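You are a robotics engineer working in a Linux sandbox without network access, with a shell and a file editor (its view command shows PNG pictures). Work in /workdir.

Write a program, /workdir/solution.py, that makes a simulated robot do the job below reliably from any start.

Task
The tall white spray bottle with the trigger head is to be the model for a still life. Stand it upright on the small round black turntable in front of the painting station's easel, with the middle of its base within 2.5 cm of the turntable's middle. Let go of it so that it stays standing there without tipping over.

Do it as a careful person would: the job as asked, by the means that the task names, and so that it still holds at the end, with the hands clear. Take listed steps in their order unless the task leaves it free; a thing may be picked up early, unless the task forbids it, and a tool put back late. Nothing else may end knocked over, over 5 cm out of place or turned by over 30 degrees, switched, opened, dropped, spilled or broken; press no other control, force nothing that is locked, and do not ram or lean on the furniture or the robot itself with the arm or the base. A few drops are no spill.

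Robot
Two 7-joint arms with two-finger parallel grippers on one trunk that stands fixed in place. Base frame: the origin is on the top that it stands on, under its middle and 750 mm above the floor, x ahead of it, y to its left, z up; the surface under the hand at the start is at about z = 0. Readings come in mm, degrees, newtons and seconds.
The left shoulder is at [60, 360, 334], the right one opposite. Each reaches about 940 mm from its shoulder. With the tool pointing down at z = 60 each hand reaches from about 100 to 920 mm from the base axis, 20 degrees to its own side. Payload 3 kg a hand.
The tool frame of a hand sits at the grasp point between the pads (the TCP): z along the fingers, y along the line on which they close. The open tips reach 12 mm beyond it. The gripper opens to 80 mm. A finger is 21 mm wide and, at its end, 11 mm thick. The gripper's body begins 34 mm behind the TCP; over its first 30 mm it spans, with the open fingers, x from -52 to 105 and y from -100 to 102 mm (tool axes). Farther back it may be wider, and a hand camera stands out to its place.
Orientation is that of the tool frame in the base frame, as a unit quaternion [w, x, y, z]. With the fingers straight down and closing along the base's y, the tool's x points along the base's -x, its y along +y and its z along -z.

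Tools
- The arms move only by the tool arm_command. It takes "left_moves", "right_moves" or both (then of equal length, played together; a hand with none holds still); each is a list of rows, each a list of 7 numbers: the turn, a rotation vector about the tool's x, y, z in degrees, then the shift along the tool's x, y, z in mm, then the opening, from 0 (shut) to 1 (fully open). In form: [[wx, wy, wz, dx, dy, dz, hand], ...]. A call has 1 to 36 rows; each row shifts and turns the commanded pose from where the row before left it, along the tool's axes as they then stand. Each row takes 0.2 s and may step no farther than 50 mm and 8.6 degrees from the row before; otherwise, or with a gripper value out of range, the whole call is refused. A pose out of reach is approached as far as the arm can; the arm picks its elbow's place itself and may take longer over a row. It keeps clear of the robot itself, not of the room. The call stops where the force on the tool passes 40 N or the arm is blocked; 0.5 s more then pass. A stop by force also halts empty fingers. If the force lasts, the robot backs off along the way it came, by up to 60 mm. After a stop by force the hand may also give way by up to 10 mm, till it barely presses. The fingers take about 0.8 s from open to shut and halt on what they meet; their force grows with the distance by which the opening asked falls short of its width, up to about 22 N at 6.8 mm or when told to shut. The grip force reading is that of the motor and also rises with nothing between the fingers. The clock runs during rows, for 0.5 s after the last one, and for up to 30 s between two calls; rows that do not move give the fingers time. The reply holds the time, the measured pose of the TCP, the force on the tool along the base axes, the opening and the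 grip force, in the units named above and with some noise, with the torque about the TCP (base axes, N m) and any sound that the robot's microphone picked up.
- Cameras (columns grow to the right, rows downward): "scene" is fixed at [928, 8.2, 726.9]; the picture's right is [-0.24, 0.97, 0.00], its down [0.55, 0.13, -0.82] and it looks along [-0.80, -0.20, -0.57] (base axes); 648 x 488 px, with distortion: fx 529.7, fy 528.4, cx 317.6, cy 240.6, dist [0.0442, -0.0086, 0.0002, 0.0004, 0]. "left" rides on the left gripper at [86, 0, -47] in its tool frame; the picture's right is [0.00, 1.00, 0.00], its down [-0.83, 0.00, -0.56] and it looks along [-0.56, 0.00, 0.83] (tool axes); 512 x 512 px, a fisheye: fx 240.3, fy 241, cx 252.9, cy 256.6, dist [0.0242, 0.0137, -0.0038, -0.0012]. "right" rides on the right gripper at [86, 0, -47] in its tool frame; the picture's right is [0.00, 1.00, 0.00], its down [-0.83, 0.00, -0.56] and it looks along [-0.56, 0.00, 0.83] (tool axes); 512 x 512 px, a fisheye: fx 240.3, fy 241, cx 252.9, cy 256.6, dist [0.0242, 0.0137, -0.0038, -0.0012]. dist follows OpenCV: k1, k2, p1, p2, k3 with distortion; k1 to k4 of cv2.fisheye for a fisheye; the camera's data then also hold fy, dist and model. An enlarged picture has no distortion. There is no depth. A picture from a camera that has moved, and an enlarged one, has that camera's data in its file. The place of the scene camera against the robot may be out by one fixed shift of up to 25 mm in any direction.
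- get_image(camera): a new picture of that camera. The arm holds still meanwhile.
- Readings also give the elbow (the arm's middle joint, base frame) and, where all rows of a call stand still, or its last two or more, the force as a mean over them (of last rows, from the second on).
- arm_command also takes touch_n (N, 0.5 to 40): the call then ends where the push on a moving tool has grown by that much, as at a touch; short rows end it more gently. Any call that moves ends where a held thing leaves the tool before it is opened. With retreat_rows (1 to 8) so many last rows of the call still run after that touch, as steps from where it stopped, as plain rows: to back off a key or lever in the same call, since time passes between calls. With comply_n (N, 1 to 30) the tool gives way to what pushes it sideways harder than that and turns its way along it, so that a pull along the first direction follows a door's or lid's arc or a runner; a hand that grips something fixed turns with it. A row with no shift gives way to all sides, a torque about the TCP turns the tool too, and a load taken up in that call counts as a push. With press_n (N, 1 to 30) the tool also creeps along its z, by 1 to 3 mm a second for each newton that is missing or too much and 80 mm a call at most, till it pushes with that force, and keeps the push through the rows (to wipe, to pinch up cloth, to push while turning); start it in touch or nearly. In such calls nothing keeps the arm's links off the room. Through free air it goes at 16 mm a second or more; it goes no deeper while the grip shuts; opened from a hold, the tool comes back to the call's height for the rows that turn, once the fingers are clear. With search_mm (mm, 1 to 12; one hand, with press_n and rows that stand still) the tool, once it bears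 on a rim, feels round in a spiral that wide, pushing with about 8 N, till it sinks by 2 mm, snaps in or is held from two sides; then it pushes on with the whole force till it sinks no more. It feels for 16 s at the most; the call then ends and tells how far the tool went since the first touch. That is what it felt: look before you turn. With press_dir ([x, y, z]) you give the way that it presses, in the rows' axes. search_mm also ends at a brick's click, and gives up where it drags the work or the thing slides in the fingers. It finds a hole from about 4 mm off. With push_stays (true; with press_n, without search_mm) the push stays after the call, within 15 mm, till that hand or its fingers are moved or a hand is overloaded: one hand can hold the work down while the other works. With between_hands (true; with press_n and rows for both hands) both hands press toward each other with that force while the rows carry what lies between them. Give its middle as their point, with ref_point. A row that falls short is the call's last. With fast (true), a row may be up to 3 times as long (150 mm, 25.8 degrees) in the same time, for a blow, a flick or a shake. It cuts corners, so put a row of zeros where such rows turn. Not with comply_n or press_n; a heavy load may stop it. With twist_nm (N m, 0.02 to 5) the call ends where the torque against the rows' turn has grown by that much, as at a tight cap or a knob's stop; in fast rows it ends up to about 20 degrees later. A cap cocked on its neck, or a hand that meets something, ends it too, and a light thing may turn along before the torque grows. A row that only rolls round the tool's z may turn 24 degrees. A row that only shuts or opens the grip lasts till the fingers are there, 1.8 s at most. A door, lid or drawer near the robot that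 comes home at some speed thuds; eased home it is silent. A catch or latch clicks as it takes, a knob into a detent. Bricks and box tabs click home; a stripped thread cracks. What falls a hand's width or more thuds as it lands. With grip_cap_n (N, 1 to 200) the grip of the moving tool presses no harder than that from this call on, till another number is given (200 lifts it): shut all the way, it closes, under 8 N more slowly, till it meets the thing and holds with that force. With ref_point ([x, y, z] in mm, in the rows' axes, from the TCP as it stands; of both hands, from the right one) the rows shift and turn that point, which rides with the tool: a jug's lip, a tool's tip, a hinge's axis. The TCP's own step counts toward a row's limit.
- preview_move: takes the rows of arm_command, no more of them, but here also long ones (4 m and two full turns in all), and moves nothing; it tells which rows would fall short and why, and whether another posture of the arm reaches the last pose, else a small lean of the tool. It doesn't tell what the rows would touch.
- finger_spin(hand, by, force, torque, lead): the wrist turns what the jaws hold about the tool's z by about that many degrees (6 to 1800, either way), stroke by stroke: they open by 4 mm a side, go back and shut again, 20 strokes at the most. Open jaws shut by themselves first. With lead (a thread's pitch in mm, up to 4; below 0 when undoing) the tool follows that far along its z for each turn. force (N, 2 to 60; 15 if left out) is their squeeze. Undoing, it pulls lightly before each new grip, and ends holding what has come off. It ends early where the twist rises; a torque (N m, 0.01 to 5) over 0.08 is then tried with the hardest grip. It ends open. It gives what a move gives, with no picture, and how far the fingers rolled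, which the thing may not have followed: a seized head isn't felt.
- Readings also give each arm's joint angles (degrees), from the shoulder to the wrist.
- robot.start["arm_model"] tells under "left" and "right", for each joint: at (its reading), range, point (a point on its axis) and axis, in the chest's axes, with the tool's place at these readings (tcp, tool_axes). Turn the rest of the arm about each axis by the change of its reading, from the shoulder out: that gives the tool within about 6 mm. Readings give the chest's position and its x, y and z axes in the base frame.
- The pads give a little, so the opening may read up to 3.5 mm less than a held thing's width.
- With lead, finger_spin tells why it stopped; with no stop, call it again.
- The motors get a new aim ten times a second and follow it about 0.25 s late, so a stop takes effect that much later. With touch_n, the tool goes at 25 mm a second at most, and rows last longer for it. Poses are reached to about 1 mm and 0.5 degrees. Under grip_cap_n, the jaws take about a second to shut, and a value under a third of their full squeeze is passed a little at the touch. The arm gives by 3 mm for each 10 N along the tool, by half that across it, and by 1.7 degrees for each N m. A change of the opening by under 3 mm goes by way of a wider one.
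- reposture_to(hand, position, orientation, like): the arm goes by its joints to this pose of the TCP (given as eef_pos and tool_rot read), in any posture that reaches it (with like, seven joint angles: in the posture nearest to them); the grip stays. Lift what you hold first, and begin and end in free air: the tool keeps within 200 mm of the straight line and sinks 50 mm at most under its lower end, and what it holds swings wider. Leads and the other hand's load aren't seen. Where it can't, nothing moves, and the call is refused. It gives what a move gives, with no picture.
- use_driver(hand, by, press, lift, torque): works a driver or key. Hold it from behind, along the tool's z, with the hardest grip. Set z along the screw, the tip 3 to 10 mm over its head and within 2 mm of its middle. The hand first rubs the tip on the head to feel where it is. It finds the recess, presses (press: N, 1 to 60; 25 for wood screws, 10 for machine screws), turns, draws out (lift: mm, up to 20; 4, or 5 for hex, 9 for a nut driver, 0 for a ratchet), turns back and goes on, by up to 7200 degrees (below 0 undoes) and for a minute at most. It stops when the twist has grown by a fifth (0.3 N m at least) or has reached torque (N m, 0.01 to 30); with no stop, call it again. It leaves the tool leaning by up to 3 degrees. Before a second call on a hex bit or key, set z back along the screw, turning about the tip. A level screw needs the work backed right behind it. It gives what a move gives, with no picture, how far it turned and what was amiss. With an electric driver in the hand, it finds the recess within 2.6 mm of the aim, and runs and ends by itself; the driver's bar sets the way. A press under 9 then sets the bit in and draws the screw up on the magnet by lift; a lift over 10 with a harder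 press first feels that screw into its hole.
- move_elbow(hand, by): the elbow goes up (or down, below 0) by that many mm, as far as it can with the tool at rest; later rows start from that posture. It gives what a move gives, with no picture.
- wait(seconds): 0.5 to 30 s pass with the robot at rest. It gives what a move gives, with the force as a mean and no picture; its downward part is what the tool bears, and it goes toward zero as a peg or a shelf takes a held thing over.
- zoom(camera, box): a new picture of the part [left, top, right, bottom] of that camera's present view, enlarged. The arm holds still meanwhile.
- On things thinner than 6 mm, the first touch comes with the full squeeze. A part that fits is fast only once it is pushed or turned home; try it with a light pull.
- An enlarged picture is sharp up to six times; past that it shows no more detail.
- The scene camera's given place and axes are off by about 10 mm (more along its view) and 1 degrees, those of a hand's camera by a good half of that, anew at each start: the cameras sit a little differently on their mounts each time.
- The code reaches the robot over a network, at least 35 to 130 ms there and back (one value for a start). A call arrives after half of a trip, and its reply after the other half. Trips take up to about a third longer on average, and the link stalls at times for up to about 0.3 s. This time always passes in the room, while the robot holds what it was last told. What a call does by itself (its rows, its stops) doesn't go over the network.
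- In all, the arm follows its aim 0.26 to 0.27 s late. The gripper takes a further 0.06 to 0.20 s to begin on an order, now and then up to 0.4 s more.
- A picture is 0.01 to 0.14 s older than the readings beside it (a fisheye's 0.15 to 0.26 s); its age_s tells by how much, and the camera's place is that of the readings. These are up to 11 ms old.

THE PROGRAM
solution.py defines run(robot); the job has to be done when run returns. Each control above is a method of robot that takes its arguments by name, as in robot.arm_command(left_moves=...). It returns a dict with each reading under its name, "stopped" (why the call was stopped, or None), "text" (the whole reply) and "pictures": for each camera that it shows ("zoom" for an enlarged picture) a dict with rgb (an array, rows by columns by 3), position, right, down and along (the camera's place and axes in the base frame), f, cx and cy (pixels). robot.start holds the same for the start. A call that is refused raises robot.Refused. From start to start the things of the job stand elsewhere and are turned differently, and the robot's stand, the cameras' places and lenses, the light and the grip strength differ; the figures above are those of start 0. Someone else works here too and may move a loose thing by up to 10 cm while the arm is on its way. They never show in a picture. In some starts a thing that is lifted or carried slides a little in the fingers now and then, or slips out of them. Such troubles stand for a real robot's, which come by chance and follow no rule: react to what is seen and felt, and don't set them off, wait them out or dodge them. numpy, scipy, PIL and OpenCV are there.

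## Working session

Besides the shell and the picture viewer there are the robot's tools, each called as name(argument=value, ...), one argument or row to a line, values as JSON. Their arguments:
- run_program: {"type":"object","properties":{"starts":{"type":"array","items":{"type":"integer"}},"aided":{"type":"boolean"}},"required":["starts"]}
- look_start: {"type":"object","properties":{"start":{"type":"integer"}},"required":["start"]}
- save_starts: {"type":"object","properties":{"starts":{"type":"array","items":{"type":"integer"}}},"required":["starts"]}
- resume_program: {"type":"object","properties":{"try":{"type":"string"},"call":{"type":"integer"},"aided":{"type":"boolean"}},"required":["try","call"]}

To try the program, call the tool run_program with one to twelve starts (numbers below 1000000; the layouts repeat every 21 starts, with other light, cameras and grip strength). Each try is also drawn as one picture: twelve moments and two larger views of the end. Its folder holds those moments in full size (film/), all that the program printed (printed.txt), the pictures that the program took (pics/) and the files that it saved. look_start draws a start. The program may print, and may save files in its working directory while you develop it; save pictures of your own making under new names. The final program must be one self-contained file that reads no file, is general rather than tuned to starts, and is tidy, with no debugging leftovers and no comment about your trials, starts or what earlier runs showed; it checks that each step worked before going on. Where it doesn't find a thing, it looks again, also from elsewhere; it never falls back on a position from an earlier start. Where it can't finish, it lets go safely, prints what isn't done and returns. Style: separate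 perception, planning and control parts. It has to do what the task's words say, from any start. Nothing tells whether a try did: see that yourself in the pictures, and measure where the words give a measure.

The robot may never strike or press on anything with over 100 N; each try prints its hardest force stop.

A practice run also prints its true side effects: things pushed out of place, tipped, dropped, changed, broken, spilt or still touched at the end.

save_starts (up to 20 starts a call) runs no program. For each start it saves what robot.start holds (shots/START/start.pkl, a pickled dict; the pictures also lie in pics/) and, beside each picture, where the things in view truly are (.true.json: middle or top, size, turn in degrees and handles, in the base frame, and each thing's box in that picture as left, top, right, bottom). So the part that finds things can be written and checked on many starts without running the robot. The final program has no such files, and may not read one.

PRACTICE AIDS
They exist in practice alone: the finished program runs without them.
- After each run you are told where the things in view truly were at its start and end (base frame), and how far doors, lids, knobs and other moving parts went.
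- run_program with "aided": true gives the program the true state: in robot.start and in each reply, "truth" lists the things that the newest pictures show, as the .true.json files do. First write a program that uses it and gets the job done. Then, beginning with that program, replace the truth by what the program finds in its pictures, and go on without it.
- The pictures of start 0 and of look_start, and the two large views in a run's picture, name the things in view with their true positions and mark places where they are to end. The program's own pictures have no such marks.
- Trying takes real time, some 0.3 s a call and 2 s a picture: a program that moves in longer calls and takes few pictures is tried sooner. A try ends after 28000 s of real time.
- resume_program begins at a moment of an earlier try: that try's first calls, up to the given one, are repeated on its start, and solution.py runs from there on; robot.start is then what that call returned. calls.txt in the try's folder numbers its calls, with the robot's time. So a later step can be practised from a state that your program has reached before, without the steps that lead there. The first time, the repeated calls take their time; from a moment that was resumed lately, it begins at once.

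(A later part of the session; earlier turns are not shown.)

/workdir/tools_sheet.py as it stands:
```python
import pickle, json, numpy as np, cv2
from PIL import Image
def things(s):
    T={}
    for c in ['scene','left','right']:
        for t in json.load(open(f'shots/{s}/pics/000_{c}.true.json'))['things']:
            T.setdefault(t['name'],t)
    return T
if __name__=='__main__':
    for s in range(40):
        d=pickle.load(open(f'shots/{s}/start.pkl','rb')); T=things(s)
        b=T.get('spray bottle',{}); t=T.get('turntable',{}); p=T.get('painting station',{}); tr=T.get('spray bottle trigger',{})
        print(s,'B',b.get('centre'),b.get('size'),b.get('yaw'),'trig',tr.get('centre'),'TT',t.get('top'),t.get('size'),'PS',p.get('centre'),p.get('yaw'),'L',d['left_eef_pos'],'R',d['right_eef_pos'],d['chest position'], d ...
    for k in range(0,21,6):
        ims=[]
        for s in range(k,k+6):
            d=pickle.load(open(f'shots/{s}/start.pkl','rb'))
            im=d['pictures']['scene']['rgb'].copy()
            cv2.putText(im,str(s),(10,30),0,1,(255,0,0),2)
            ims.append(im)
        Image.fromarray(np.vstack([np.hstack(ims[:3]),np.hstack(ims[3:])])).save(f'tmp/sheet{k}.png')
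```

View /workdir/tmp/sheet0.png

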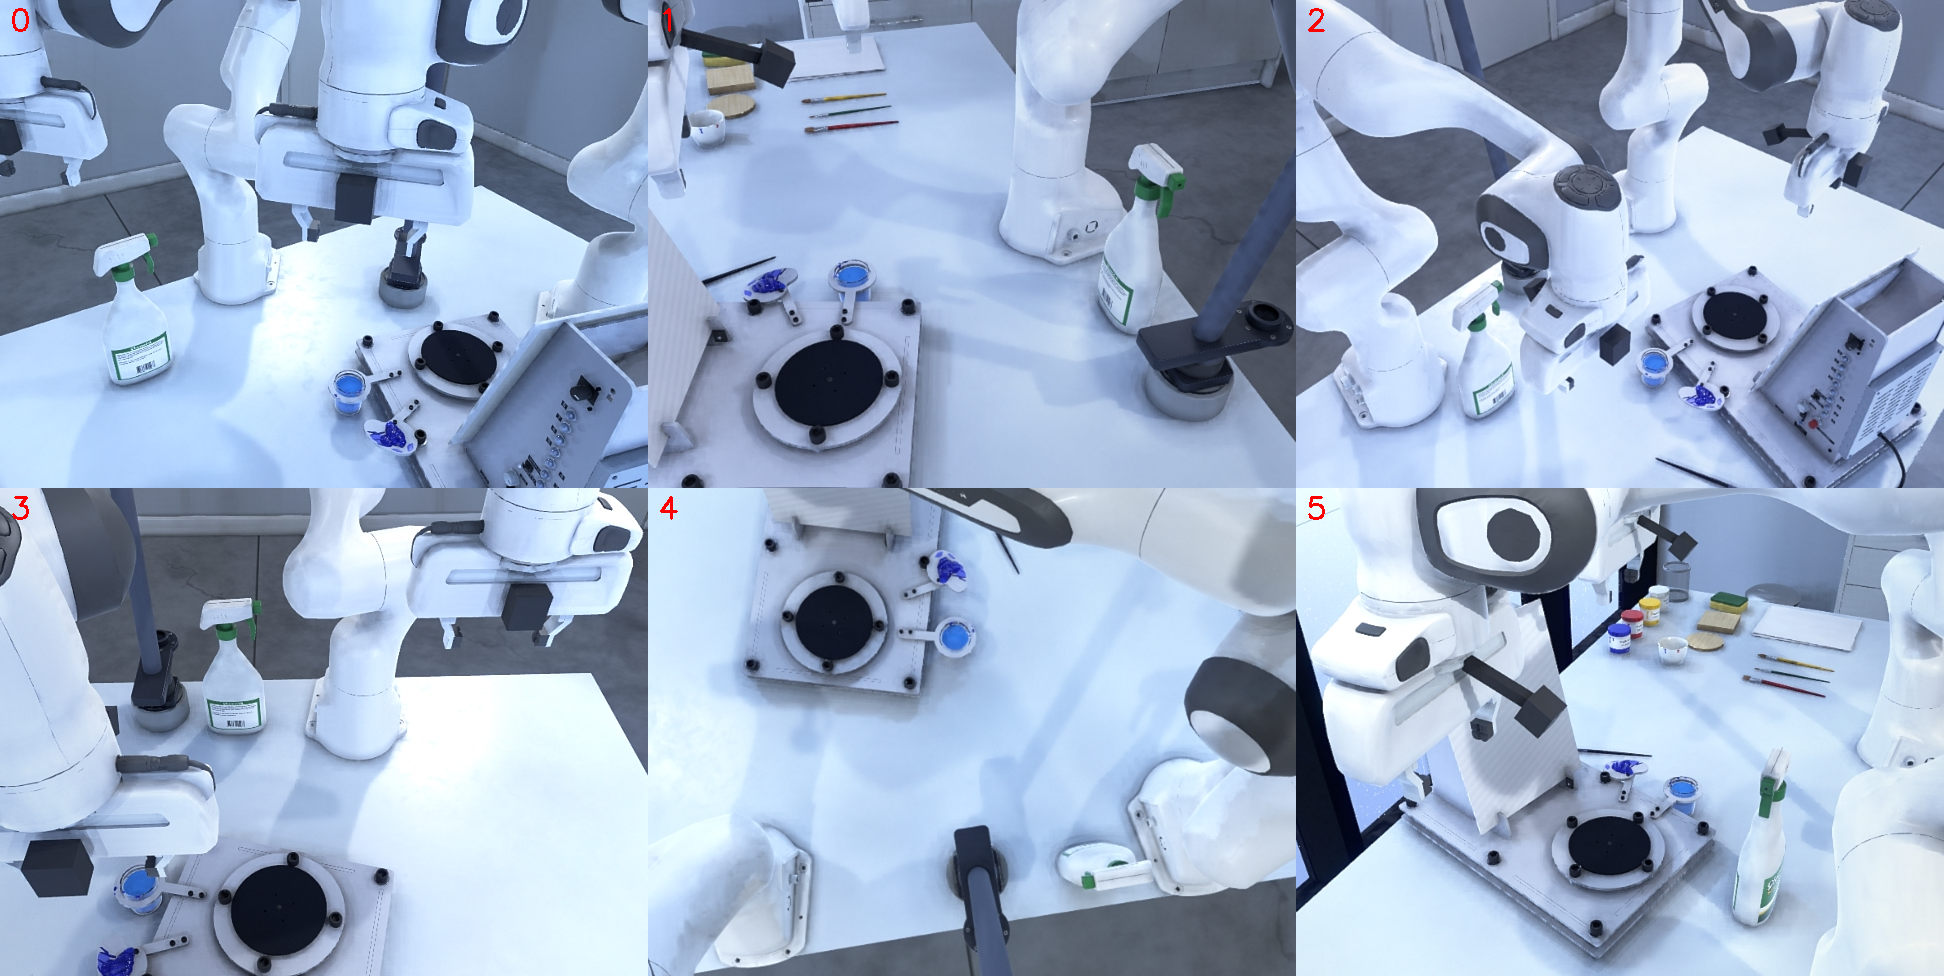

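View /workdir/tmp/sheet6.png

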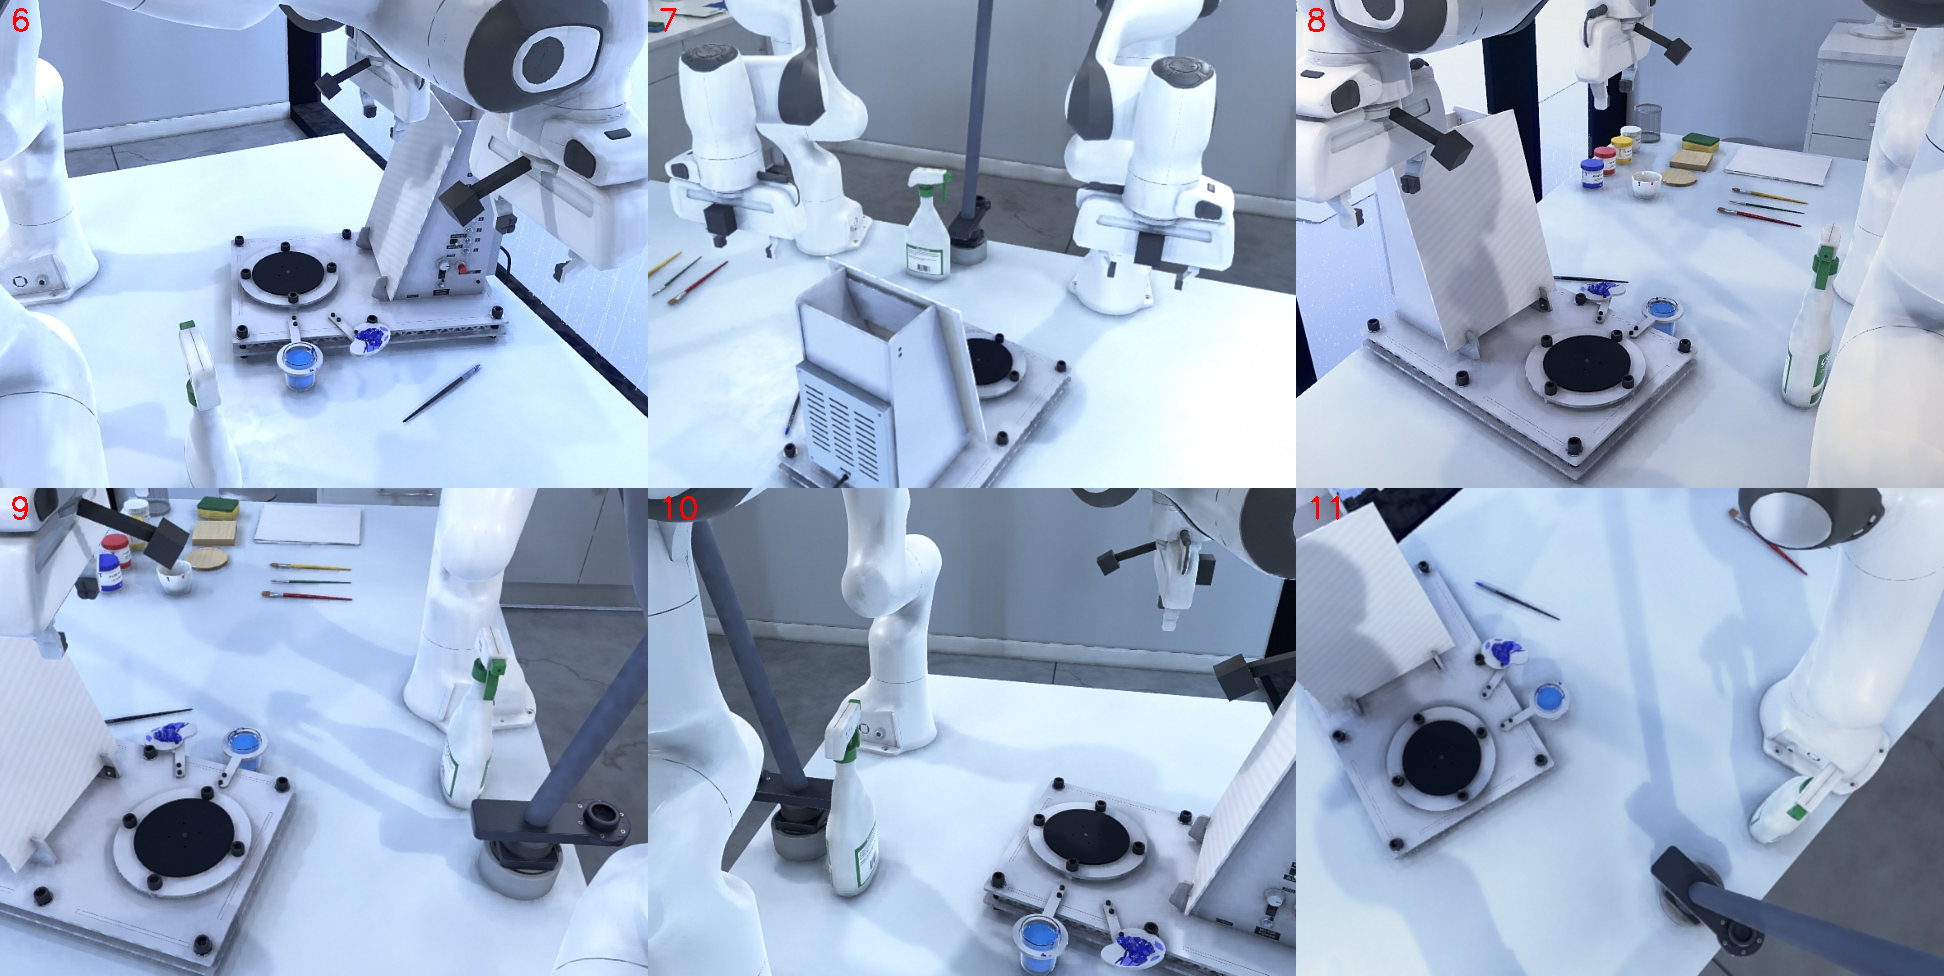

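View /workdir/tmp/sheet12.png

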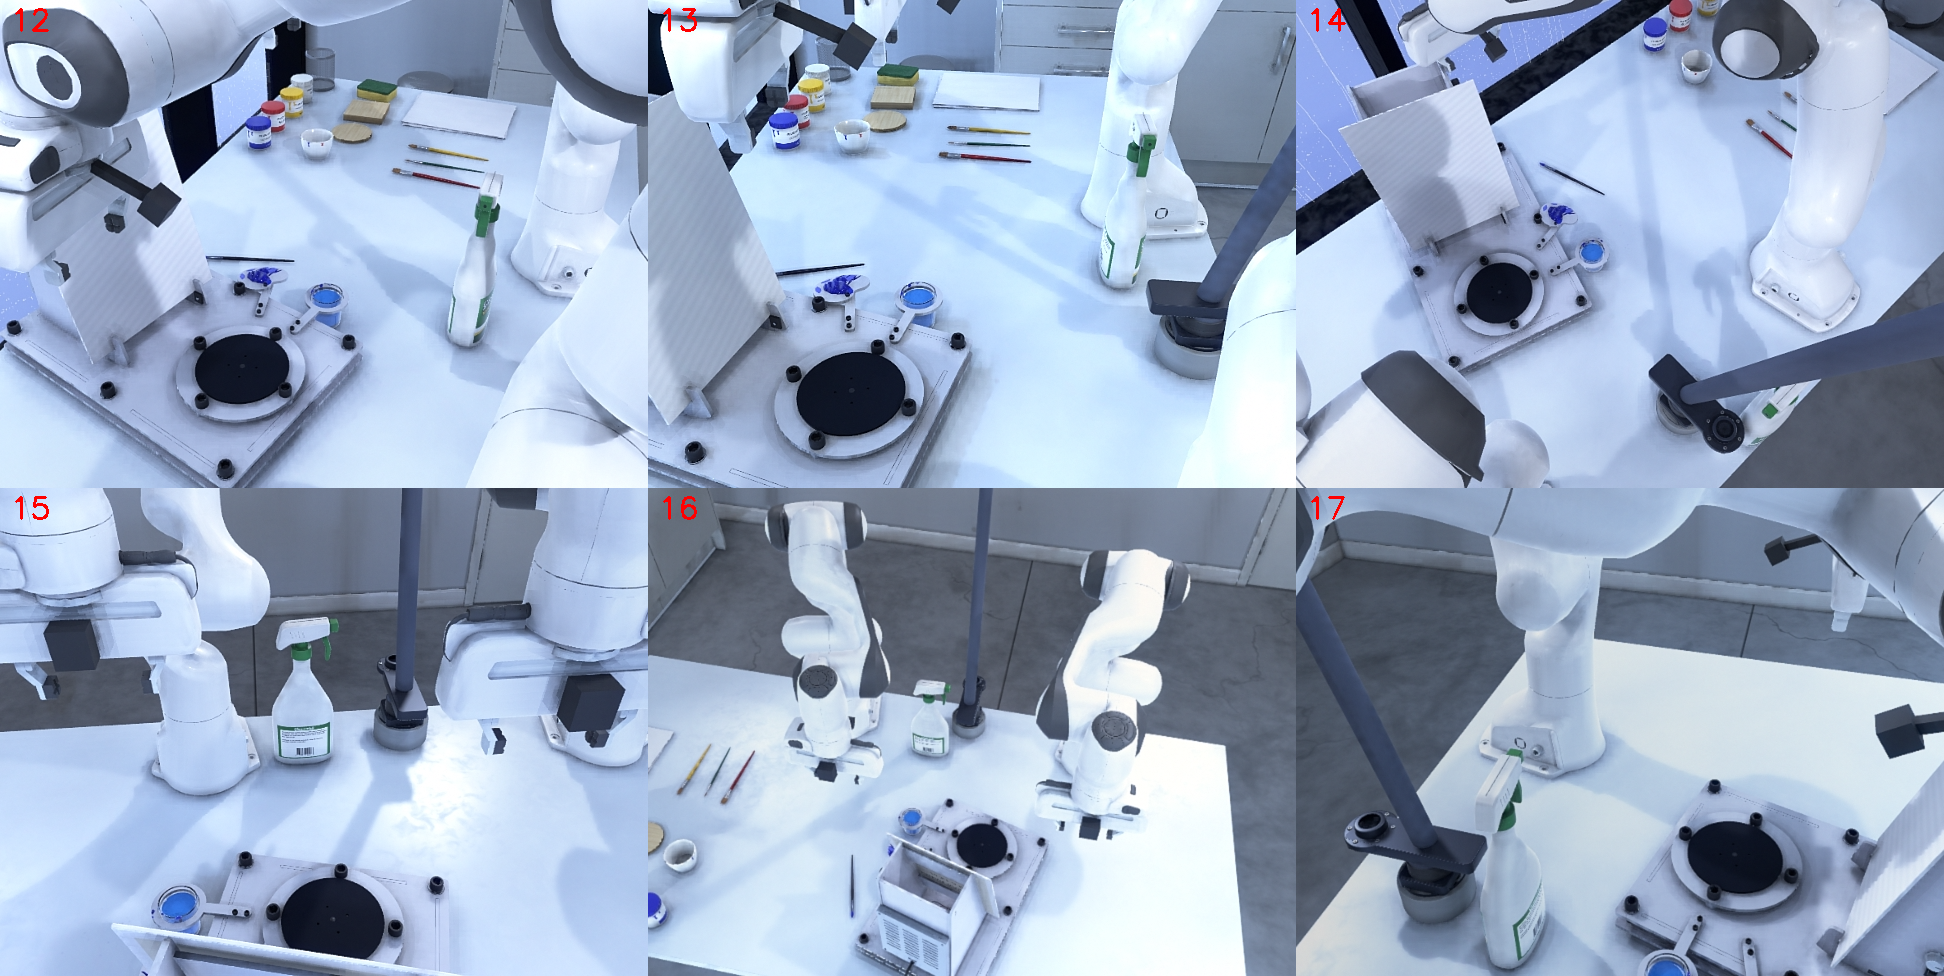

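View /workdir/tmp/sheet18.png

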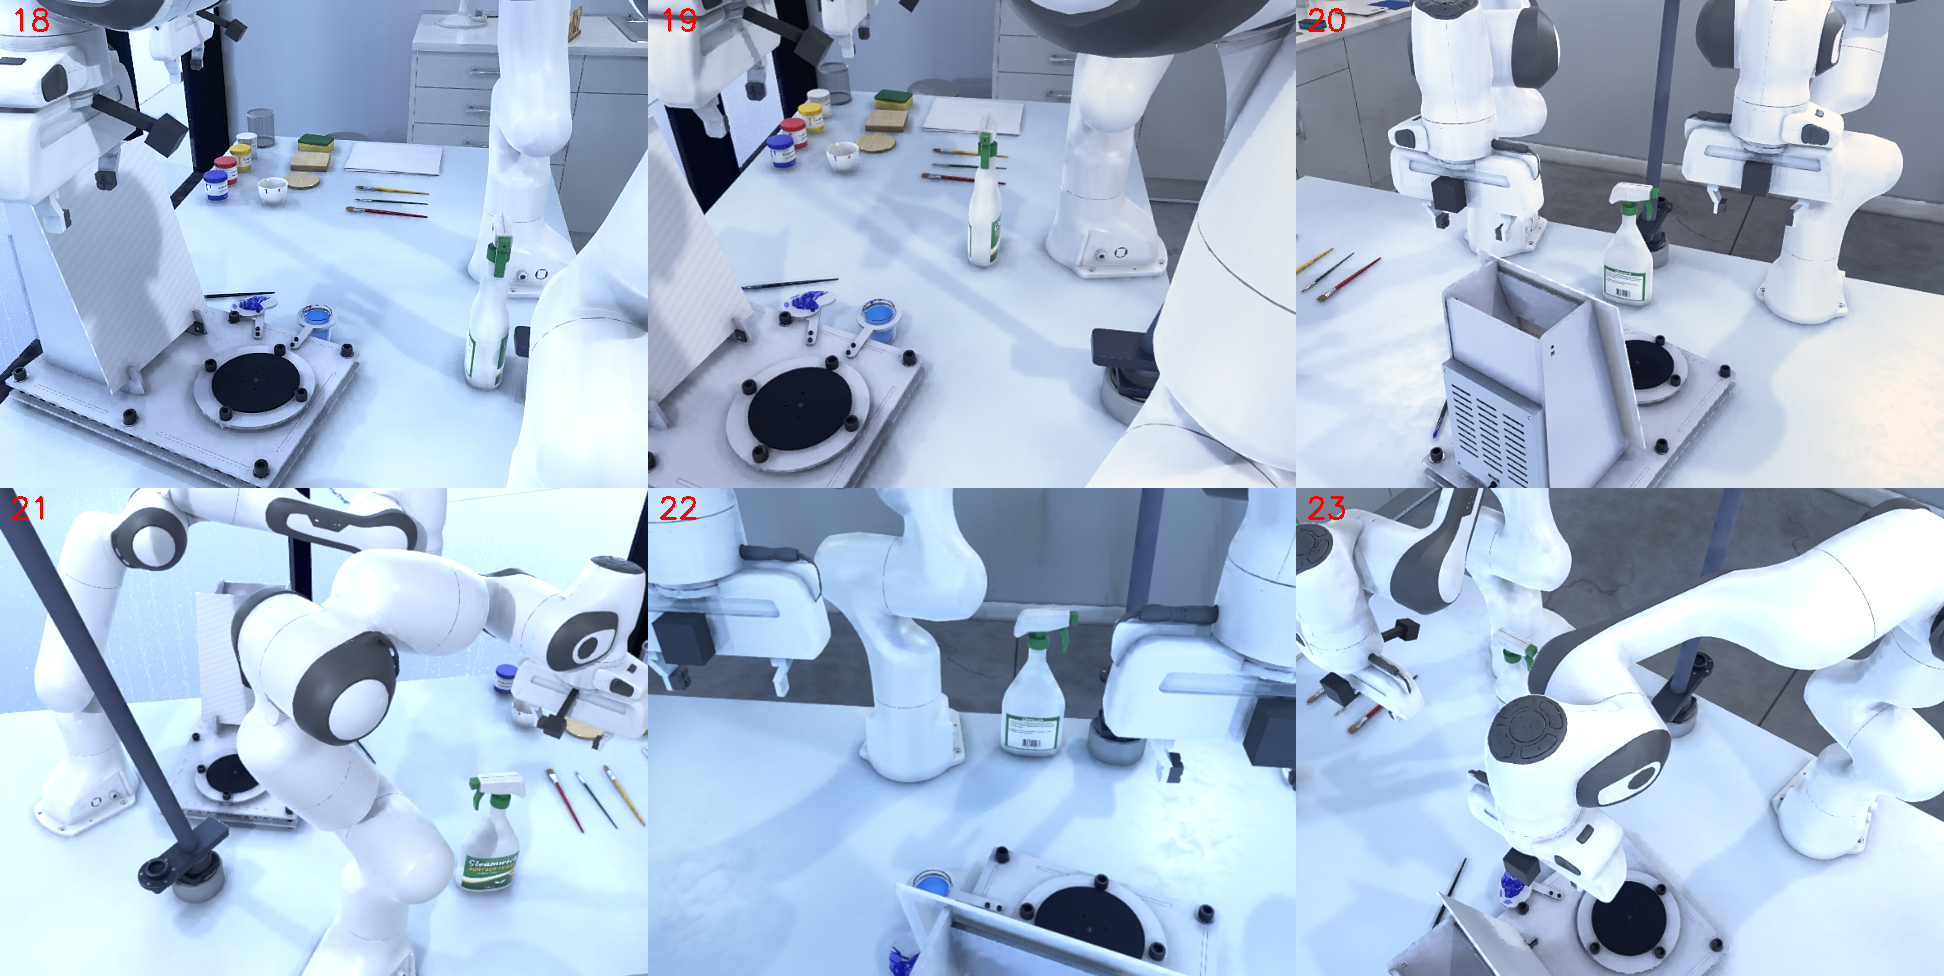

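```bash
cd /workdir; python3 -c "
from tools_sheet import *
for s in range(40):
    T=things(s)
    for n in ['black turntable','blue lid','flat brush','mixing cup']:
        if n in T and (n=='black turntable' or s<5): print(s,T[n])
for n,t in things(5).items(): print(t)
for s in range(40):
    d=pickle.load(open(f'shots/{s}/start.pkl','rb'))
    print(s,d['left_tool_rot'],d['right_tool_rot'],d['left_joint angles'],d['right_joint angles'],d['pictures']['scene']['f'],d['pictures']['left']['f'],d['pictures']['left']['rgb'].shape,d['pictures']['scene']['rgb'].shape, d['arm_model']['left']['point'][0], d['arm_model']['right']['point'][0])
ims=[]
for s in range(1,7):
    d=pickle.load(open(f'shots/{s}/start.pkl','rb'))
    ims.append(np.vstack([d['pictures']['left']['rgb'],d['pictures']['right']['rgb']]))
Image.fromarray(np.hstack(ims[:4])).save('tmp/hands.png')
"
```

```text
1 {'name': 'black turntable', 'centre': [436.0, -82.0, 63.0], 'moves': 'turns', 'axis': [0.0, 0.0, 1.0], 'pivot': [436.0, -82.0, 60.0], 'now': -0.0, 'shut_open': [0.0, 360.0], 'box': [126, 339, 236, 427]}
2 {'name': 'black turntable', 'centre': [436.0, 168.0, 63.0], 'moves': 'turns', 'axis': [0.0, 0.0, 1.0], 'pivot': [436.0, 168.0, 60.0], 'now': -0.0, 'shut_open': [0.0, 360.0], 'box': [407, 291, 471, 340]}
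3 {'name': 'black turntable', 'centre': [436.0, 218.0, 63.0], 'moves': 'turns', 'axis': [0.0, 0.0, 1.0], 'pivot': [436.0, 218.0, 60.0], 'now': -0.0, 'shut_open': [0.0, 360.0], 'box': [230, 377, 327, 468]}
4 {'name': 'black turntable', 'centre': [436.0, 168.0, 63.0], 'moves': 'turns', 'axis': [0.0, 0.0, 1.0], 'pivot': [436.0, 168.0, 60.0], 'now': -0.0, 'shut_open': [0.0, 360.0], 'box': [147, 97, 225, 173]}
5 {'name': 'black turntable', 'centre': [436.0, 168.0, 63.0], 'moves': 'turns', 'axis': [0.0, 0.0, 1.0], 'pivot': [436.0, 168.0, 60.0], 'now': -0.0, 'shut_open': [0.0, 360.0], 'box': [272, 328, 355, 387]}
6 {'name': 'black turntable', 'centre': [436.0, 118.0, 63.0], 'moves': 'turns', 'axis': [0.0, 0.0, 1.0], 'pivot': [436.0, 118.0, 60.0], 'now': -0.0, 'shut_open': [0.0, 360.0], 'box': [252, 251, 324, 295]}
7 {'name': 'black turntable', 'centre': [436.0, 168.0, 63.0], 'moves': 'turns', 'axis': [0.0, 0.0, 1.0], 'pivot': [436.0, 168.0, 60.0], 'now': -0.0, 'shut_open': [0.0, 360.0], 'box': [318, 338, 365, 386]}
8 {'name': 'black turntable', 'centre': [436.0, 118.0, 63.0], 'moves': 'turns', 'axis': [0.0, 0.0, 1.0], 'pivot': [436.0, 118.0, 60.0], 'now': -0.0, 'shut_open': [0.0, 360.0], 'box': [247, 335, 335, 392]}
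9 {'name': 'black turntable', 'centre': [436.0, 18.0, 63.0], 'moves': 'turns', 'axis': [0.0, 0.0, 1.0], 'pivot': [436.0, 18.0, 60.0], 'now': -0.0, 'shut_open': [0.0, 360.0], 'box': [133, 310, 235, 390]}
10 {'name': 'black turntable', 'centre': [436.0, 18.0, 63.0], 'moves': 'turns', 'axis': [0.0, 0.0, 1.0], 'pivot': [436.0, 18.0, 60.0], 'now': -0.0, 'shut_open': [0.0, 360.0], 'box': [395, 321, 482, 377]}
11 {'name': 'black turntable', 'centre': [436.0, 118.0, 63.0], 'moves': 'turns', 'axis': [0.0, 0.0, 1.0], 'pivot': [436.0, 118.0, 60.0], 'now': -0.0, 'shut_open': [0.0, 360.0], 'box': [106, 232, 185, 309]}
12 {'name': 'black turntable', 'centre': [436.0, 118.0, 63.0], 'moves': 'turns', 'axis': [0.0, 0.0, 1.0], 'pivot': [436.0, 118.0, 60.0], 'now': -0.0, 'shut_open': [0.0, 360.0], 'box': [195, 334, 290, 404]}
13 {'name': 'black turntable', 'centre': [436.0, 168.0, 63.0], 'moves': 'turns', 'axis': [0.0, 0.0, 1.0], 'pivot': [436.0, 168.0, 60.0], 'now': -0.0, 'shut_open': [0.0, 360.0], 'box': [148, 352, 258, 436]}
14 {'name': 'black turntable', 'centre': [386.0, 118.0, 63.0], 'moves': 'turns', 'axis': [0.0, 0.0, 1.0], 'pivot': [386.0, 118.0, 60.0], 'now': -0.0, 'shut_open': [0.0, 360.0], 'box': [170, 262, 236, 323]}
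15 {'name': 'black turntable', 'centre': [436.0, -182.0, 63.0], 'moves': 'turns', 'axis': [0.0, 0.0, 1.0], 'pivot': [436.0, -182.0, 60.0], 'now': -0.0, 'shut_open': [0.0, 360.0], 'box': [281, 389, 385, 472]}
16 {'name': 'black turntable', 'centre': [436.0, 118.0, 63.0], 'moves': 'turns', 'axis': [0.0, 0.0, 1.0], 'pivot': [436.0, 118.0, 60.0], 'now': -0.0, 'shut_open': [0.0, 360.0], 'box': [309, 336, 359, 380]}
17 {'name': 'black turntable', 'centre': [386.0, 118.0, 63.0], 'moves': 'turns', 'axis': [0.0, 0.0, 1.0], 'pivot': [386.0, 118.0, 60.0], 'now': -0.0, 'shut_open': [0.0, 360.0], 'box': [391, 333, 487, 406]}
18 {'name': 'black turntable', 'centre': [436.0, 118.0, 63.0], 'moves': 'turns', 'axis': [0.0, 0.0, 1.0], 'pivot': [436.0, 118.0, 60.0], 'now': -0.0, 'shut_open': [0.0, 360.0], 'box': [212, 353, 300, 413]}
19 {'name': 'black turntable', 'centre': [436.0, 118.0, 63.0], 'moves': 'turns', 'axis': [0.0, 0.0, 1.0], 'pivot': [436.0, 118.0, 60.0], 'now': -0.0, 'shut_open': [0.0, 360.0], 'box': [99, 367, 204, 451]}
20 {'name': 'black turntable', 'centre': [436.0, 118.0, 63.0], 'moves': 'turns', 'axis': [0.0, 0.0, 1.0], 'pivot': [436.0, 118.0, 60.0], 'now': -0.0, 'shut_open': [0.0, 360.0], 'box': [329, 340, 378, 390]}
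22 {'name': 'black turntable', 'centre': [436.0, -82.0, 63.0], 'moves': 'turns', 'axis': [0.0, 0.0, 1.0], 'pivot': [436.0, -82.0, 60.0], 'now': -0.0, 'shut_open': [0.0, 360.0], 'box': [386, 398, 497, 472]}
23 {'name': 'black turntable', 'centre': [436.0, 168.0, 63.0], 'moves': 'turns', 'axis': [0.0, 0.0, 1.0], 'pivot': [436.0, 168.0, 60.0], 'now': -0.0, 'shut_open': [0.0, 360.0], 'box': [295, 393, 371, 468]}
24 {'name': 'black turntable', 'centre': [436.0, 218.0, 63.0], 'moves': 'turns', 'axis': [0.0, 0.0, 1.0], 'pivot': [436.0, 218.0, 60.0], 'now': -0.0, 'shut_open': [0.0, 360.0], 'box': [218, 283, 264, 312]}
25 {'name': 'black turntable', 'centre': [436.0, 168.0, 63.0], 'moves': 'turns', 'axis': [0.0, 0.0, 1.0], 'pivot': [436.0, 168.0, 60.0], 'now': -0.0, 'shut_open': [0.0, 360.0], 'box': [294, 392, 373, 476]}
26 {'name': 'black turntable', 'centre': [436.0, 168.0, 63.0], 'moves': 'turns', 'axis': [0.0, 0.0, 1.0], 'pivot': [436.0, 168.0, 60.0], 'now': -0.0, 'shut_open': [0.0, 360.0], 'box': [182, 366, 281, 443]}
27 {'name': 'black turntable', 'centre': [436.0, 118.0, 63.0], 'moves': 'turns', 'axis': [0.0, 0.0, 1.0], 'pivot': [436.0, 118.0, 60.0], 'now': -0.0, 'shut_open': [0.0, 360.0], 'box': [177, 332, 282, 411]}
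28 {'name': 'black turntable', 'centre': [436.0, 168.0, 63.0], 'moves': 'turns', 'axis': [0.0, 0.0, 1.0], 'pivot': [436.0, 168.0, 60.0], 'now': -0.0, 'shut_open': [0.0, 360.0], 'box': [344, 382, 429, 463]}
29 {'name': 'black turntable', 'centre': [436.0, 118.0, 63.0], 'moves': 'turns', 'axis': [0.0, 0.0, 1.0], 'pivot': [436.0, 118.0, 60.0], 'now': -0.0, 'shut_open': [0.0, 360.0], 'box': [355, 363, 408, 415]}
30 {'name': 'black turntable', 'centre': [436.0, 18.0, 63.0], 'moves': 'turns', 'axis': [0.0, 0.0, 1.0], 'pivot': [436.0, 18.0, 60.0], 'now': -0.0, 'shut_open': [0.0, 360.0], 'box': [433, 348, 538, 421]}
31 {'name': 'black turntable', 'centre': [436.0, 18.0, 63.0], 'moves': 'turns', 'axis': [0.0, 0.0, 1.0], 'pivot': [436.0, 18.0, 60.0], 'now': -0.0, 'shut_open': [0.0, 360.0], 'box': [304, 384, 398, 461]}
32 {'name': 'black turntable', 'centre': [436.0, 118.0, 63.0], 'moves': 'turns', 'axis': [0.0, 0.0, 1.0], 'pivot': [436.0, 118.0, 60.0], 'now': -0.0, 'shut_open': [0.0, 360.0], 'box': [103, 223, 184, 301]}
33 {'name': 'black turntable', 'centre': [436.0, 118.0, 63.0], 'moves': 'turns', 'axis': [0.0, 0.0, 1.0], 'pivot': [436.0, 118.0, 60.0], 'now': -0.0, 'shut_open': [0.0, 360.0], 'box': [213, 295, 256, 328]}
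34 {'name': 'black turntable', 'centre': [436.0, 168.0, 63.0], 'moves': 'turns', 'axis': [0.0, 0.0, 1.0], 'pivot': [436.0, 168.0, 60.0], 'now': -0.0, 'shut_open': [0.0, 360.0], 'box': [453, 316, 513, 368]}
35 {'name': 'black turntable', 'centre': [386.0, 118.0, 63.0], 'moves': 'turns', 'axis': [0.0, 0.0, 1.0], 'pivot': [386.0, 118.0, 60.0], 'now': -0.0, 'shut_open': [0.0, 360.0], 'box': [164, 251, 231, 312]}
36 {'name': 'black turntable', 'centre': [436.0, -182.0, 63.0], 'moves': 'turns', 'axis': [0.0, 0.0, 1.0], 'pivot': [436.0, -182.0, 60.0], 'now': -0.0, 'shut_open': [0.0, 360.0], 'box': [309, 358, 385, 433]}
37 {'name': 'black turntable', 'centre': [436.0, 118.0, 63.0], 'moves': 'turns', 'axis': [0.0, 0.0, 1.0], 'pivot': [436.0, 118.0, 60.0], 'now': -0.0, 'shut_open': [0.0, 360.0], 'box': [456, 330, 543, 386]}
38 {'name': 'black turntable', 'centre': [386.0, 118.0, 63.0], 'moves': 'turns', 'axis': [0.0, 0.0, 1.0], 'pivot': [386.0, 118.0, 60.0], 'now': -0.0, 'shut_open': [0.0, 360.0], 'box': [306, 347, 403, 430]}
39 {'name': 'black turntable', 'centre': [436.0, 118.0, 63.0], 'moves': 'turns', 'axis': [0.0, 0.0, 1.0], 'pivot': [436.0, 118.0, 60.0], 'now': -0.0, 'shut_open': [0.0, 360.0], 'box': [227, 414, 319, 491]}
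{'name': 'spray bottle', 'centre': [214.0, 130.0, 135.0], 'size': [111.0, 58.0, 270.0], 'yaw': -90.0, 'tilt': 0, 'foot_top_z': [0.0, 270.0], 'box': [436, 259, 496, 438]}
{'name': 'turntable', 'top': [436.0, 168.0, 65.0], 'size': [88.0, 88.0], 'yaw': -90.0}
{'name': 'canvas panel', 'centre': [627.0, 121.0, 220.0], 'size': [229.0, 305.0, 4.0], 'yaw': -105.0, 'tilt': 75, 'foot_top_z': [72.0, 368.0], 'box': [151, 110, 286, 347]}
{'name': 'spray bottle trigger', 'centre': [214.0, 167.0, 225.0], 'handles': [[214.0, 174.0, 220.0]], 'moves': 'turns', 'axis': [-1.0, 0.0, 0.0], 'pivot': [214.0, 163.0, 248.0], 'now': -0.0, 'shut_open': [0.0, 20.0], 'box': [462, 302, 479, 331]}
{'name': 'painting station', 'centre': [544.0, 92.0, 182.0], 'size': [376.0, 448.0, 364.0], 'yaw': -105.0, 'tilt': 0, 'foot_top_z': [0.0, 365.0], 'box': [102, 113, 421, 472]}
{'name': 'black turntable', 'centre': [436.0, 168.0, 63.0], 'moves': 'turns', 'axis': [0.0, 0.0, 1.0], 'pivot': [436.0, 168.0, 60.0], 'now': -0.0, 'shut_open': [0.0, 360.0], 'box': [272, 328, 355, 387]}
{'name': 'rinse glass', 'centre': [385.0, -24.0, 29.0], 'size': [50.0, 49.0, 58.0], 'yaw': -105.0, 'tilt': 0, 'foot_top_z': [0.0, 58.0], 'box': [373, 288, 402, 328]}
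0 [0.0, 0.0, 1.0, 0.0] [0.0, 0.0, 1.0, 0.0] [39.3, 5.1, 5.4, 96.3, -0.5, 78.6, 44.8] [-18.6, -38.4, -2.7, 143.7, -1.7, 74.7, -20.3] 529.7 240.3 (512, 512, 3) (488, 648, 3) [60.0, 360.0, 0.0] [60.0, -360.0, 0.0]
1 [0.0, 0.0, 1.0, 0.0] [0.0, 0.0, 1.0, 0.0] [39.1, 14.1, 5.1, 90.6, -1.3, 75.3, 44.4] [-15.1, -50.4, -1.4, 159.8, -1.1, 70.5, -15.6] 658.0 240.3 (512, 512, 3) (488, 648, 3) [60.0, 360.0, 0.0] [60.0, -360.0, 0.0]
2 [0.0, 0.0, 1.0, 0.0] [0.0, 0.0, 1.0, 0.0] [18.3, -5.2, 5.3, 109.0, 0.5, 76.3, 23.5] [6.2, -25.6, 5.2, 140.9, 2.5, 64.6, 9.8] 658.0 240.3 (512, 512, 3) (488, 648, 3) [60.0, 360.0, 0.0] [60.0, -360.0, 0.0]
3 [0.0, 0.0, 1.0, 0.0] [0.0, 0.0, 1.0, 0.0] [-15.5, -52.4, -3.4, 149.2, -2.7, 83.2, -17.3] [37.7, 19.5, 5.1, 85.2, -1.8, 75.4, 43.0] 598.8 240.3 (512, 512, 3) (488, 648, 3) [60.0, 360.0, 0.0] [60.0, -360.0, 0.0]
4 [0.0, 0.0, 1.0, 0.0] [0.0, 0.0, 1.0, 0.0] [-17.9, -26.9, -2.4, 134.6, -1.1, 72.4, -19.7] [33.8, 12.3, 4.7, 93.6, -1.0, 74.2, 38.7] 658.0 240.3 (512, 512, 3) (488, 648, 3) [60.0, 360.0, 0.0] [60.0, -360.0, 0.0]
5 [0.0, 0.0, 1.0, 0.0] [0.0, 0.0, 1.0, 0.0] [-12.6, -29.8, -4.4, 132.2, -2.2, 77.5, -16.0] [37.6, 2.6, 5.3, 101.3, -0.3, 76.1, 42.9] 658.0 240.3 (512, 512, 3) (488, 648, 3) [60.0, 360.0, 0.0] [60.0, -360.0, 0.0]
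6 [0.0, 0.0, 1.0, 0.0] [0.0, 0.0, 1.0, 0.0] [21.1, 7.5, 7.6, 107.7, -1.1, 64.8, 29.0] [0.4, -14.6, 2.5, 127.2, 0.7, 67.3, 2.6] 637.2 240.3 (512, 512, 3) (488, 648, 3) [60.0, 360.0, 0.0] [60.0, -360.0, 0.0]
7 [0.0, 0.0, 1.0, 0.0] [0.0, 0.0, 1.0, 0.0] [-7.9, -14.5, -0.6, 129.5, -0.2, 64.9, -8.4] [16.8, 8.6, 4.7, 104.7, -0.8, 66.7, 21.7] 658.0 240.3 (512, 512, 3) (488, 648, 3) [60.0, 360.0, 0.0] [60.0, -360.0, 0.0]
8 [0.0, 0.0, 1.0, 0.0] [0.0, 0.0, 1.0, 0.0] [4.7, -7.0, 0.0, 119.3, 0.0, 67.6, 4.7] [3.0, -11.5, 28.6, 119.0, 5.8, 71.2, 29.3] 658.0 240.3 (512, 512, 3) (488, 648, 3) [60.0, 360.0, 0.0] [60.0, -360.0, 0.0]
9 [0.0, 0.0, 1.0, 0.0] [0.0, 0.0, 1.0, 0.0] [28.5, -8.6, 6.2, 115.1, 1.0, 73.5, 34.3] [-8.6, -11.3, 0.0, 128.6, 0.0, 62.7, -8.6] 658.0 240.3 (512, 512, 3) (488, 648, 3) [60.0, 360.0, 0.0] [60.0, -360.0, 0.0]
10 [0.0, 0.0, 1.0, 0.0] [0.0, 0.0, 1.0, 0.0] [11.0, -11.6, 6.9, 128.5, 1.6, 63.0, 17.1] [6.4, 1.5, 5.0, 108.3, -0.1, 70.2, 11.4] 658.0 240.3 (512, 512, 3) (488, 648, 3) [60.0, 360.0, 0.0] [60.0, -360.0, 0.0]
11 [0.0, 0.0, 1.0, 0.0] [0.0, 0.0, 1.0, 0.0] [-2.0, -9.2, -1.3, 127.5, -0.2, 61.7, -3.2] [17.7, 14.3, 4.8, 93.4, -1.2, 72.3, 22.7] 658.0 240.3 (512, 512, 3) (488, 648, 3) [60.0, 360.0, 0.0] [60.0, -360.0, 0.0]
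12 [0.0, 0.0, 1.0, 0.0] [0.0, 0.0, 1.0, 0.0] [8.3, -12.3, 4.7, 132.2, 1.2, 60.0, 12.4] [4.2, -12.8, 3.9, 124.7, 0.9, 68.1, 7.7] 658.0 240.3 (512, 512, 3) (488, 648, 3) [60.0, 360.0, 0.0] [60.0, -360.0, 0.0]
13 [0.0, 0.0, 1.0, 0.0] [0.0, 0.0, 1.0, 0.0] [18.9, -13.9, 6.6, 123.0, 1.7, 70.8, 24.7] [-7.5, -25.7, 22.1, 142.4, 10.7, 62.1, 7.6] 658.0 240.3 (512, 512, 3) (488, 648, 3) [60.0, 360.0, 0.0] [60.0, -360.0, 0.0]
14 [0.0, 0.001, 1.0, 0.0] [0.0, 0.0, 1.0, 0.0] [-7.7, -14.4, -0.1, 120.3, 0.0, 74.1, -7.9] [20.9, 16.2, 4.8, 92.4, -1.4, 71.4, 26.0] 586.6 240.3 (512, 512, 3) (488, 648, 3) [60.0, 360.0, 0.0] [60.0, -360.0, 0.0]
15 [0.0, 0.0, 1.0, 0.0] [0.0, 0.0, 1.0, 0.0] [34.5, 0.5, 6.1, 111.6, -0.1, 67.9, 40.6] [-5.0, -44.6, -2.0, 150.4, -1.5, 74.2, -6.0] 592.5 240.3 (512, 512, 3) (488, 648, 3) [60.0, 360.0, 0.0] [60.0, -360.0, 0.0]
16 [0.0, 0.0, 1.0, 0.0] [0.0, 0.0, 1.0, 0.0] [3.4, -6.5, -0.1, 111.9, 0.0, 74.6, 3.3] [13.3, -12.7, 6.8, 129.6, 1.7, 63.1, 19.2] 658.0 240.3 (512, 512, 3) (488, 648, 3) [60.0, 360.0, 0.0] [60.0, -360.0, 0.0]
17 [0.0, 0.0, 1.0, 0.0] [0.0, 0.0, 1.0, 0.0] [0.1, -23.9, 0.8, 143.5, 0.4, 60.4, 0.6] [57.3, 5.6, -31.6, 105.2, 3.1, 70.1, 24.8] 658.0 240.3 (512, 512, 3) (488, 648, 3) [60.0, 360.0, 0.0] [60.0, -360.0, 0.0]
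18 [0.0, 0.0, 1.0, 0.0] [0.0, 0.0, 1.0, 0.0] [6.7, -15.5, 0.0, 120.7, 0.0, 74.8, 6.7] [7.0, 5.5, 4.8, 99.3, -0.5, 75.2, 11.8] 658.0 240.3 (512, 512, 3) (488, 648, 3) [60.0, 360.0, 0.0] [60.0, -360.0, 0.0]
19 [0.0, 0.0, 1.0, 0.0] [0.0, 0.0, 1.0, 0.0] [32.8, -3.2, 5.8, 109.4, 0.3, 73.8, 38.5] [-2.2, -25.5, 0.2, 138.9, 0.1, 66.6, -2.0] 589.5 240.3 (512, 512, 3) (488, 648, 3) [60.0, 360.0, 0.0] [60.0, -360.0, 0.0]
20 [0.0, 0.0, 1.0, 0.0] [0.0, 0.0, 1.0, 0.0] [4.4, -23.6, 4.5, 130.8, 1.9, 72.8, 7.9] [22.6, 13.8, 6.2, 91.4, -1.5, 74.8, 29.0] 658.0 240.3 (512, 512, 3) (488, 648, 3) [60.0, 360.0, 0.0] [60.0, -360.0, 0.0]
21 [0.0, 0.0, 1.0, 0.0] [0.0, 0.0, 1.0, 0.0] [40.1, 24.6, 2.8, 80.2, -1.2, 75.2, 43.0] [-21.2, -34.2, -0.7, 147.9, -0.4, 66.3, -21.6] 658.0 240.3 (512, 512, 3) (488, 648, 3) [60.0, 360.0, 0.0] [60.0, -360.0, 0.0]
22 [0.0, 0.0, 1.0, 0.0] [0.0, 0.0, 1.0, 0.0] [32.3, 6.6, 7.4, 102.4, -0.9, 71.1, 39.9] [-11.8, -32.4, -1.3, 143.2, -0.8, 69.2, -12.7] 599.0 240.3 (512, 512, 3) (488, 648, 3) [60.0, 360.0, 0.0] [60.0, -360.0, 0.0]
23 [0.0, 0.0, 1.0, 0.0] [0.0, 0.0, 1.0, 0.0] [24.1, -3.5, 4.4, 111.7, 0.3, 71.8, 28.4] [5.6, -25.5, 5.0, 139.3, 2.4, 66.1, 9.2] 658.0 240.3 (512, 512, 3) (488, 648, 3) [60.0, 360.0, 0.0] [60.0, -360.0, 0.0]
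24 [0.0, 0.0, 1.0, 0.0] [0.0, 0.0, 1.0, 0.0] [-18.0, -25.4, -0.6, 133.4, -0.3, 72.0, -18.4] [38.5, 22.6, 4.9, 86.2, -2.0, 71.4, 43.7] 658.0 240.3 (512, 512, 3) (488, 648, 3) [60.0, 360.0, 0.0] [60.0, -360.0, 0.0]
25 [0.0, 0.0, 1.0, 0.0] [0.0, 0.0, 1.0, 0.0] [-14.9, -24.8, -2.4, 132.5, -1.1, 72.2, -16.7] [-0.2, -9.1, 33.7, 116.3, 5.3, 71.3, 31.5] 614.6 240.3 (512, 512, 3) (488, 648, 3) [60.0, 360.0, 0.0] [60.0, -360.0, 0.0]
26 [0.0, 0.0, 1.0, 0.0] [0.0, 0.0, 1.0, 0.0] [-20.0, -37.1, -0.3, 148.2, -0.2, 68.9, -20.2] [31.3, 19.7, 5.0, 90.5, -1.8, 69.9, 36.7] 658.0 240.3 (512, 512, 3) (488, 648, 3) [60.0, 360.0, 0.0] [60.0, -360.0, 0.0]
27 [0.0, 0.0, 1.0, 0.0] [0.0, 0.0, 1.0, 0.0] [22.7, 2.7, 6.3, 115.1, -0.3, 62.2, 29.2] [0.1, -14.0, 4.1, 124.8, 1.1, 69.1, 3.7] 658.0 240.3 (512, 512, 3) (488, 648, 3) [60.0, 360.0, 0.0] [60.0, -360.0, 0.0]
28 [0.0, 0.0, 1.0, 0.0] [0.0, 0.0, 1.0, 0.0] [8.8, -28.2, 4.9, 133.1, 2.4, 75.1, 12.5] [15.0, 11.4, 5.4, 91.9, -1.1, 76.7, 20.6] 587.5 240.3 (512, 512, 3) (488, 648, 3) [60.0, 360.0, 0.0] [60.0, -360.0, 0.0]
29 [0.0, 0.0, 1.0, 0.0] [0.0, 0.0, 1.0, 0.0] [10.5, -18.8, 3.8, 134.9, 1.4, 63.9, 13.5] [16.9, 19.6, 3.9, 86.4, -1.4, 74.0, 21.0] 658.0 240.3 (512, 512, 3) (488, 648, 3) [60.0, 360.0, 0.0] [60.0, -360.0, 0.0]
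30 [0.0, 0.0, 1.0, 0.0] [0.0, 0.0, 1.0, 0.0] [20.6, 0.4, 6.9, 117.0, -0.1, 62.6, 27.4] [4.5, -27.0, 4.6, 138.5, 2.2, 68.4, 7.8] 658.0 240.3 (512, 512, 3) (488, 648, 3) [60.0, 360.0, 0.0] [60.0, -360.0, 0.0]
31 [0.0, 0.0, 1.0, 0.0] [0.0, 0.0, 1.0, 0.0] [12.3, 13.6, 5.1, 86.7, -1.2, 79.7, 17.5] [7.6, -24.5, 7.9, 134.7, 3.5, 69.6, 13.6] 658.0 240.3 (512, 512, 3) (488, 648, 3) [60.0, 360.0, 0.0] [60.0, -360.0, 0.0]
32 [0.0, 0.0, 1.0, 0.0] [0.0, 0.0, 1.0, 0.0] [-10.9, -13.9, 1.0, 129.9, 0.3, 64.0, -10.1] [23.9, 5.4, 5.1, 104.8, -0.5, 69.9, 29.1] 658.0 240.3 (512, 512, 3) (488, 648, 3) [60.0, 360.0, 0.0] [60.0, -360.0, 0.0]
33 [0.0, 0.0, 1.0, 0.0] [0.0, 0.0, 1.0, 0.0] [7.2, -6.7, 5.1, 126.0, 0.7, 60.8, 11.9] [7.1, -20.3, 11.9, 131.5, 4.4, 68.5, 16.7] 658.0 240.3 (512, 512, 3) (488, 648, 3) [60.0, 360.0, 0.0] [60.0, -360.0, 0.0]
34 [0.0, 0.0, 1.0, 0.0] [0.0, 0.0, 1.0, 0.0] [8.0, -12.0, 7.5, 126.4, 1.7, 65.5, 14.6] [6.7, -16.8, 7.0, 129.7, 2.2, 66.9, 12.6] 658.0 240.3 (512, 512, 3) (488, 648, 3) [60.0, 360.0, 0.0] [60.0, -360.0, 0.0]
35 [0.0, 0.0, 1.0, 0.0] [0.0, 0.0, 1.0, 0.0] [-1.0, -27.4, 4.4, 130.6, 2.1, 76.8, 2.4] [25.2, 13.8, 6.0, 90.8, -1.5, 75.5, 31.4] 561.1 240.3 (512, 512, 3) (488, 648, 3) [60.0, 360.0, 0.0] [60.0, -360.0, 0.0]
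36 [0.0, 0.0, 1.0, 0.0] [0.0, 0.0, 1.0, 0.0] [26.2, 10.9, 12.6, 101.2, -2.6, 68.1, 39.5] [-18.3, -47.3, -1.8, 150.3, -1.4, 77.0, -19.2] 529.2 240.3 (512, 512, 3) (488, 648, 3) [60.0, 360.0, 0.0] [60.0, -360.0, 0.0]
37 [0.0, 0.0, 1.0, 0.0] [0.0, 0.0, 1.0, 0.0] [8.9, -4.7, 5.6, 120.2, 0.5, 64.5, 14.2] [5.2, 0.0, 4.5, 102.8, 0.0, 77.2, 9.7] 658.0 240.3 (512, 512, 3) (488, 648, 3) [60.0, 360.0, 0.0] [60.0, -360.0, 0.0]
38 [0.0, 0.0, 1.0, 0.0] [0.0, 0.0, 1.0, 0.0] [-1.8, -12.8, -0.4, 126.0, -0.1, 66.8, -2.2] [23.6, -7.8, 5.1, 119.6, 0.8, 68.1, 28.4] 642.0 240.3 (512, 512, 3) (488, 648, 3) [60.0, 360.0, 0.0] [60.0, -360.0, 0.0]
39 [0.0, 0.0, 1.0, 0.0] [0.0, 0.0, 1.0, 0.0] [-0.8, -6.5, -2.2, 126.4, -0.3, 60.1, -2.8] [17.5, -9.1, 6.0, 115.6, 1.0, 73.5, 23.1] 634.1 240.3 (512, 512, 3) (488, 648, 3) [60.0, 360.0, 0.0] [60.0, -360.0, 0.0]
```

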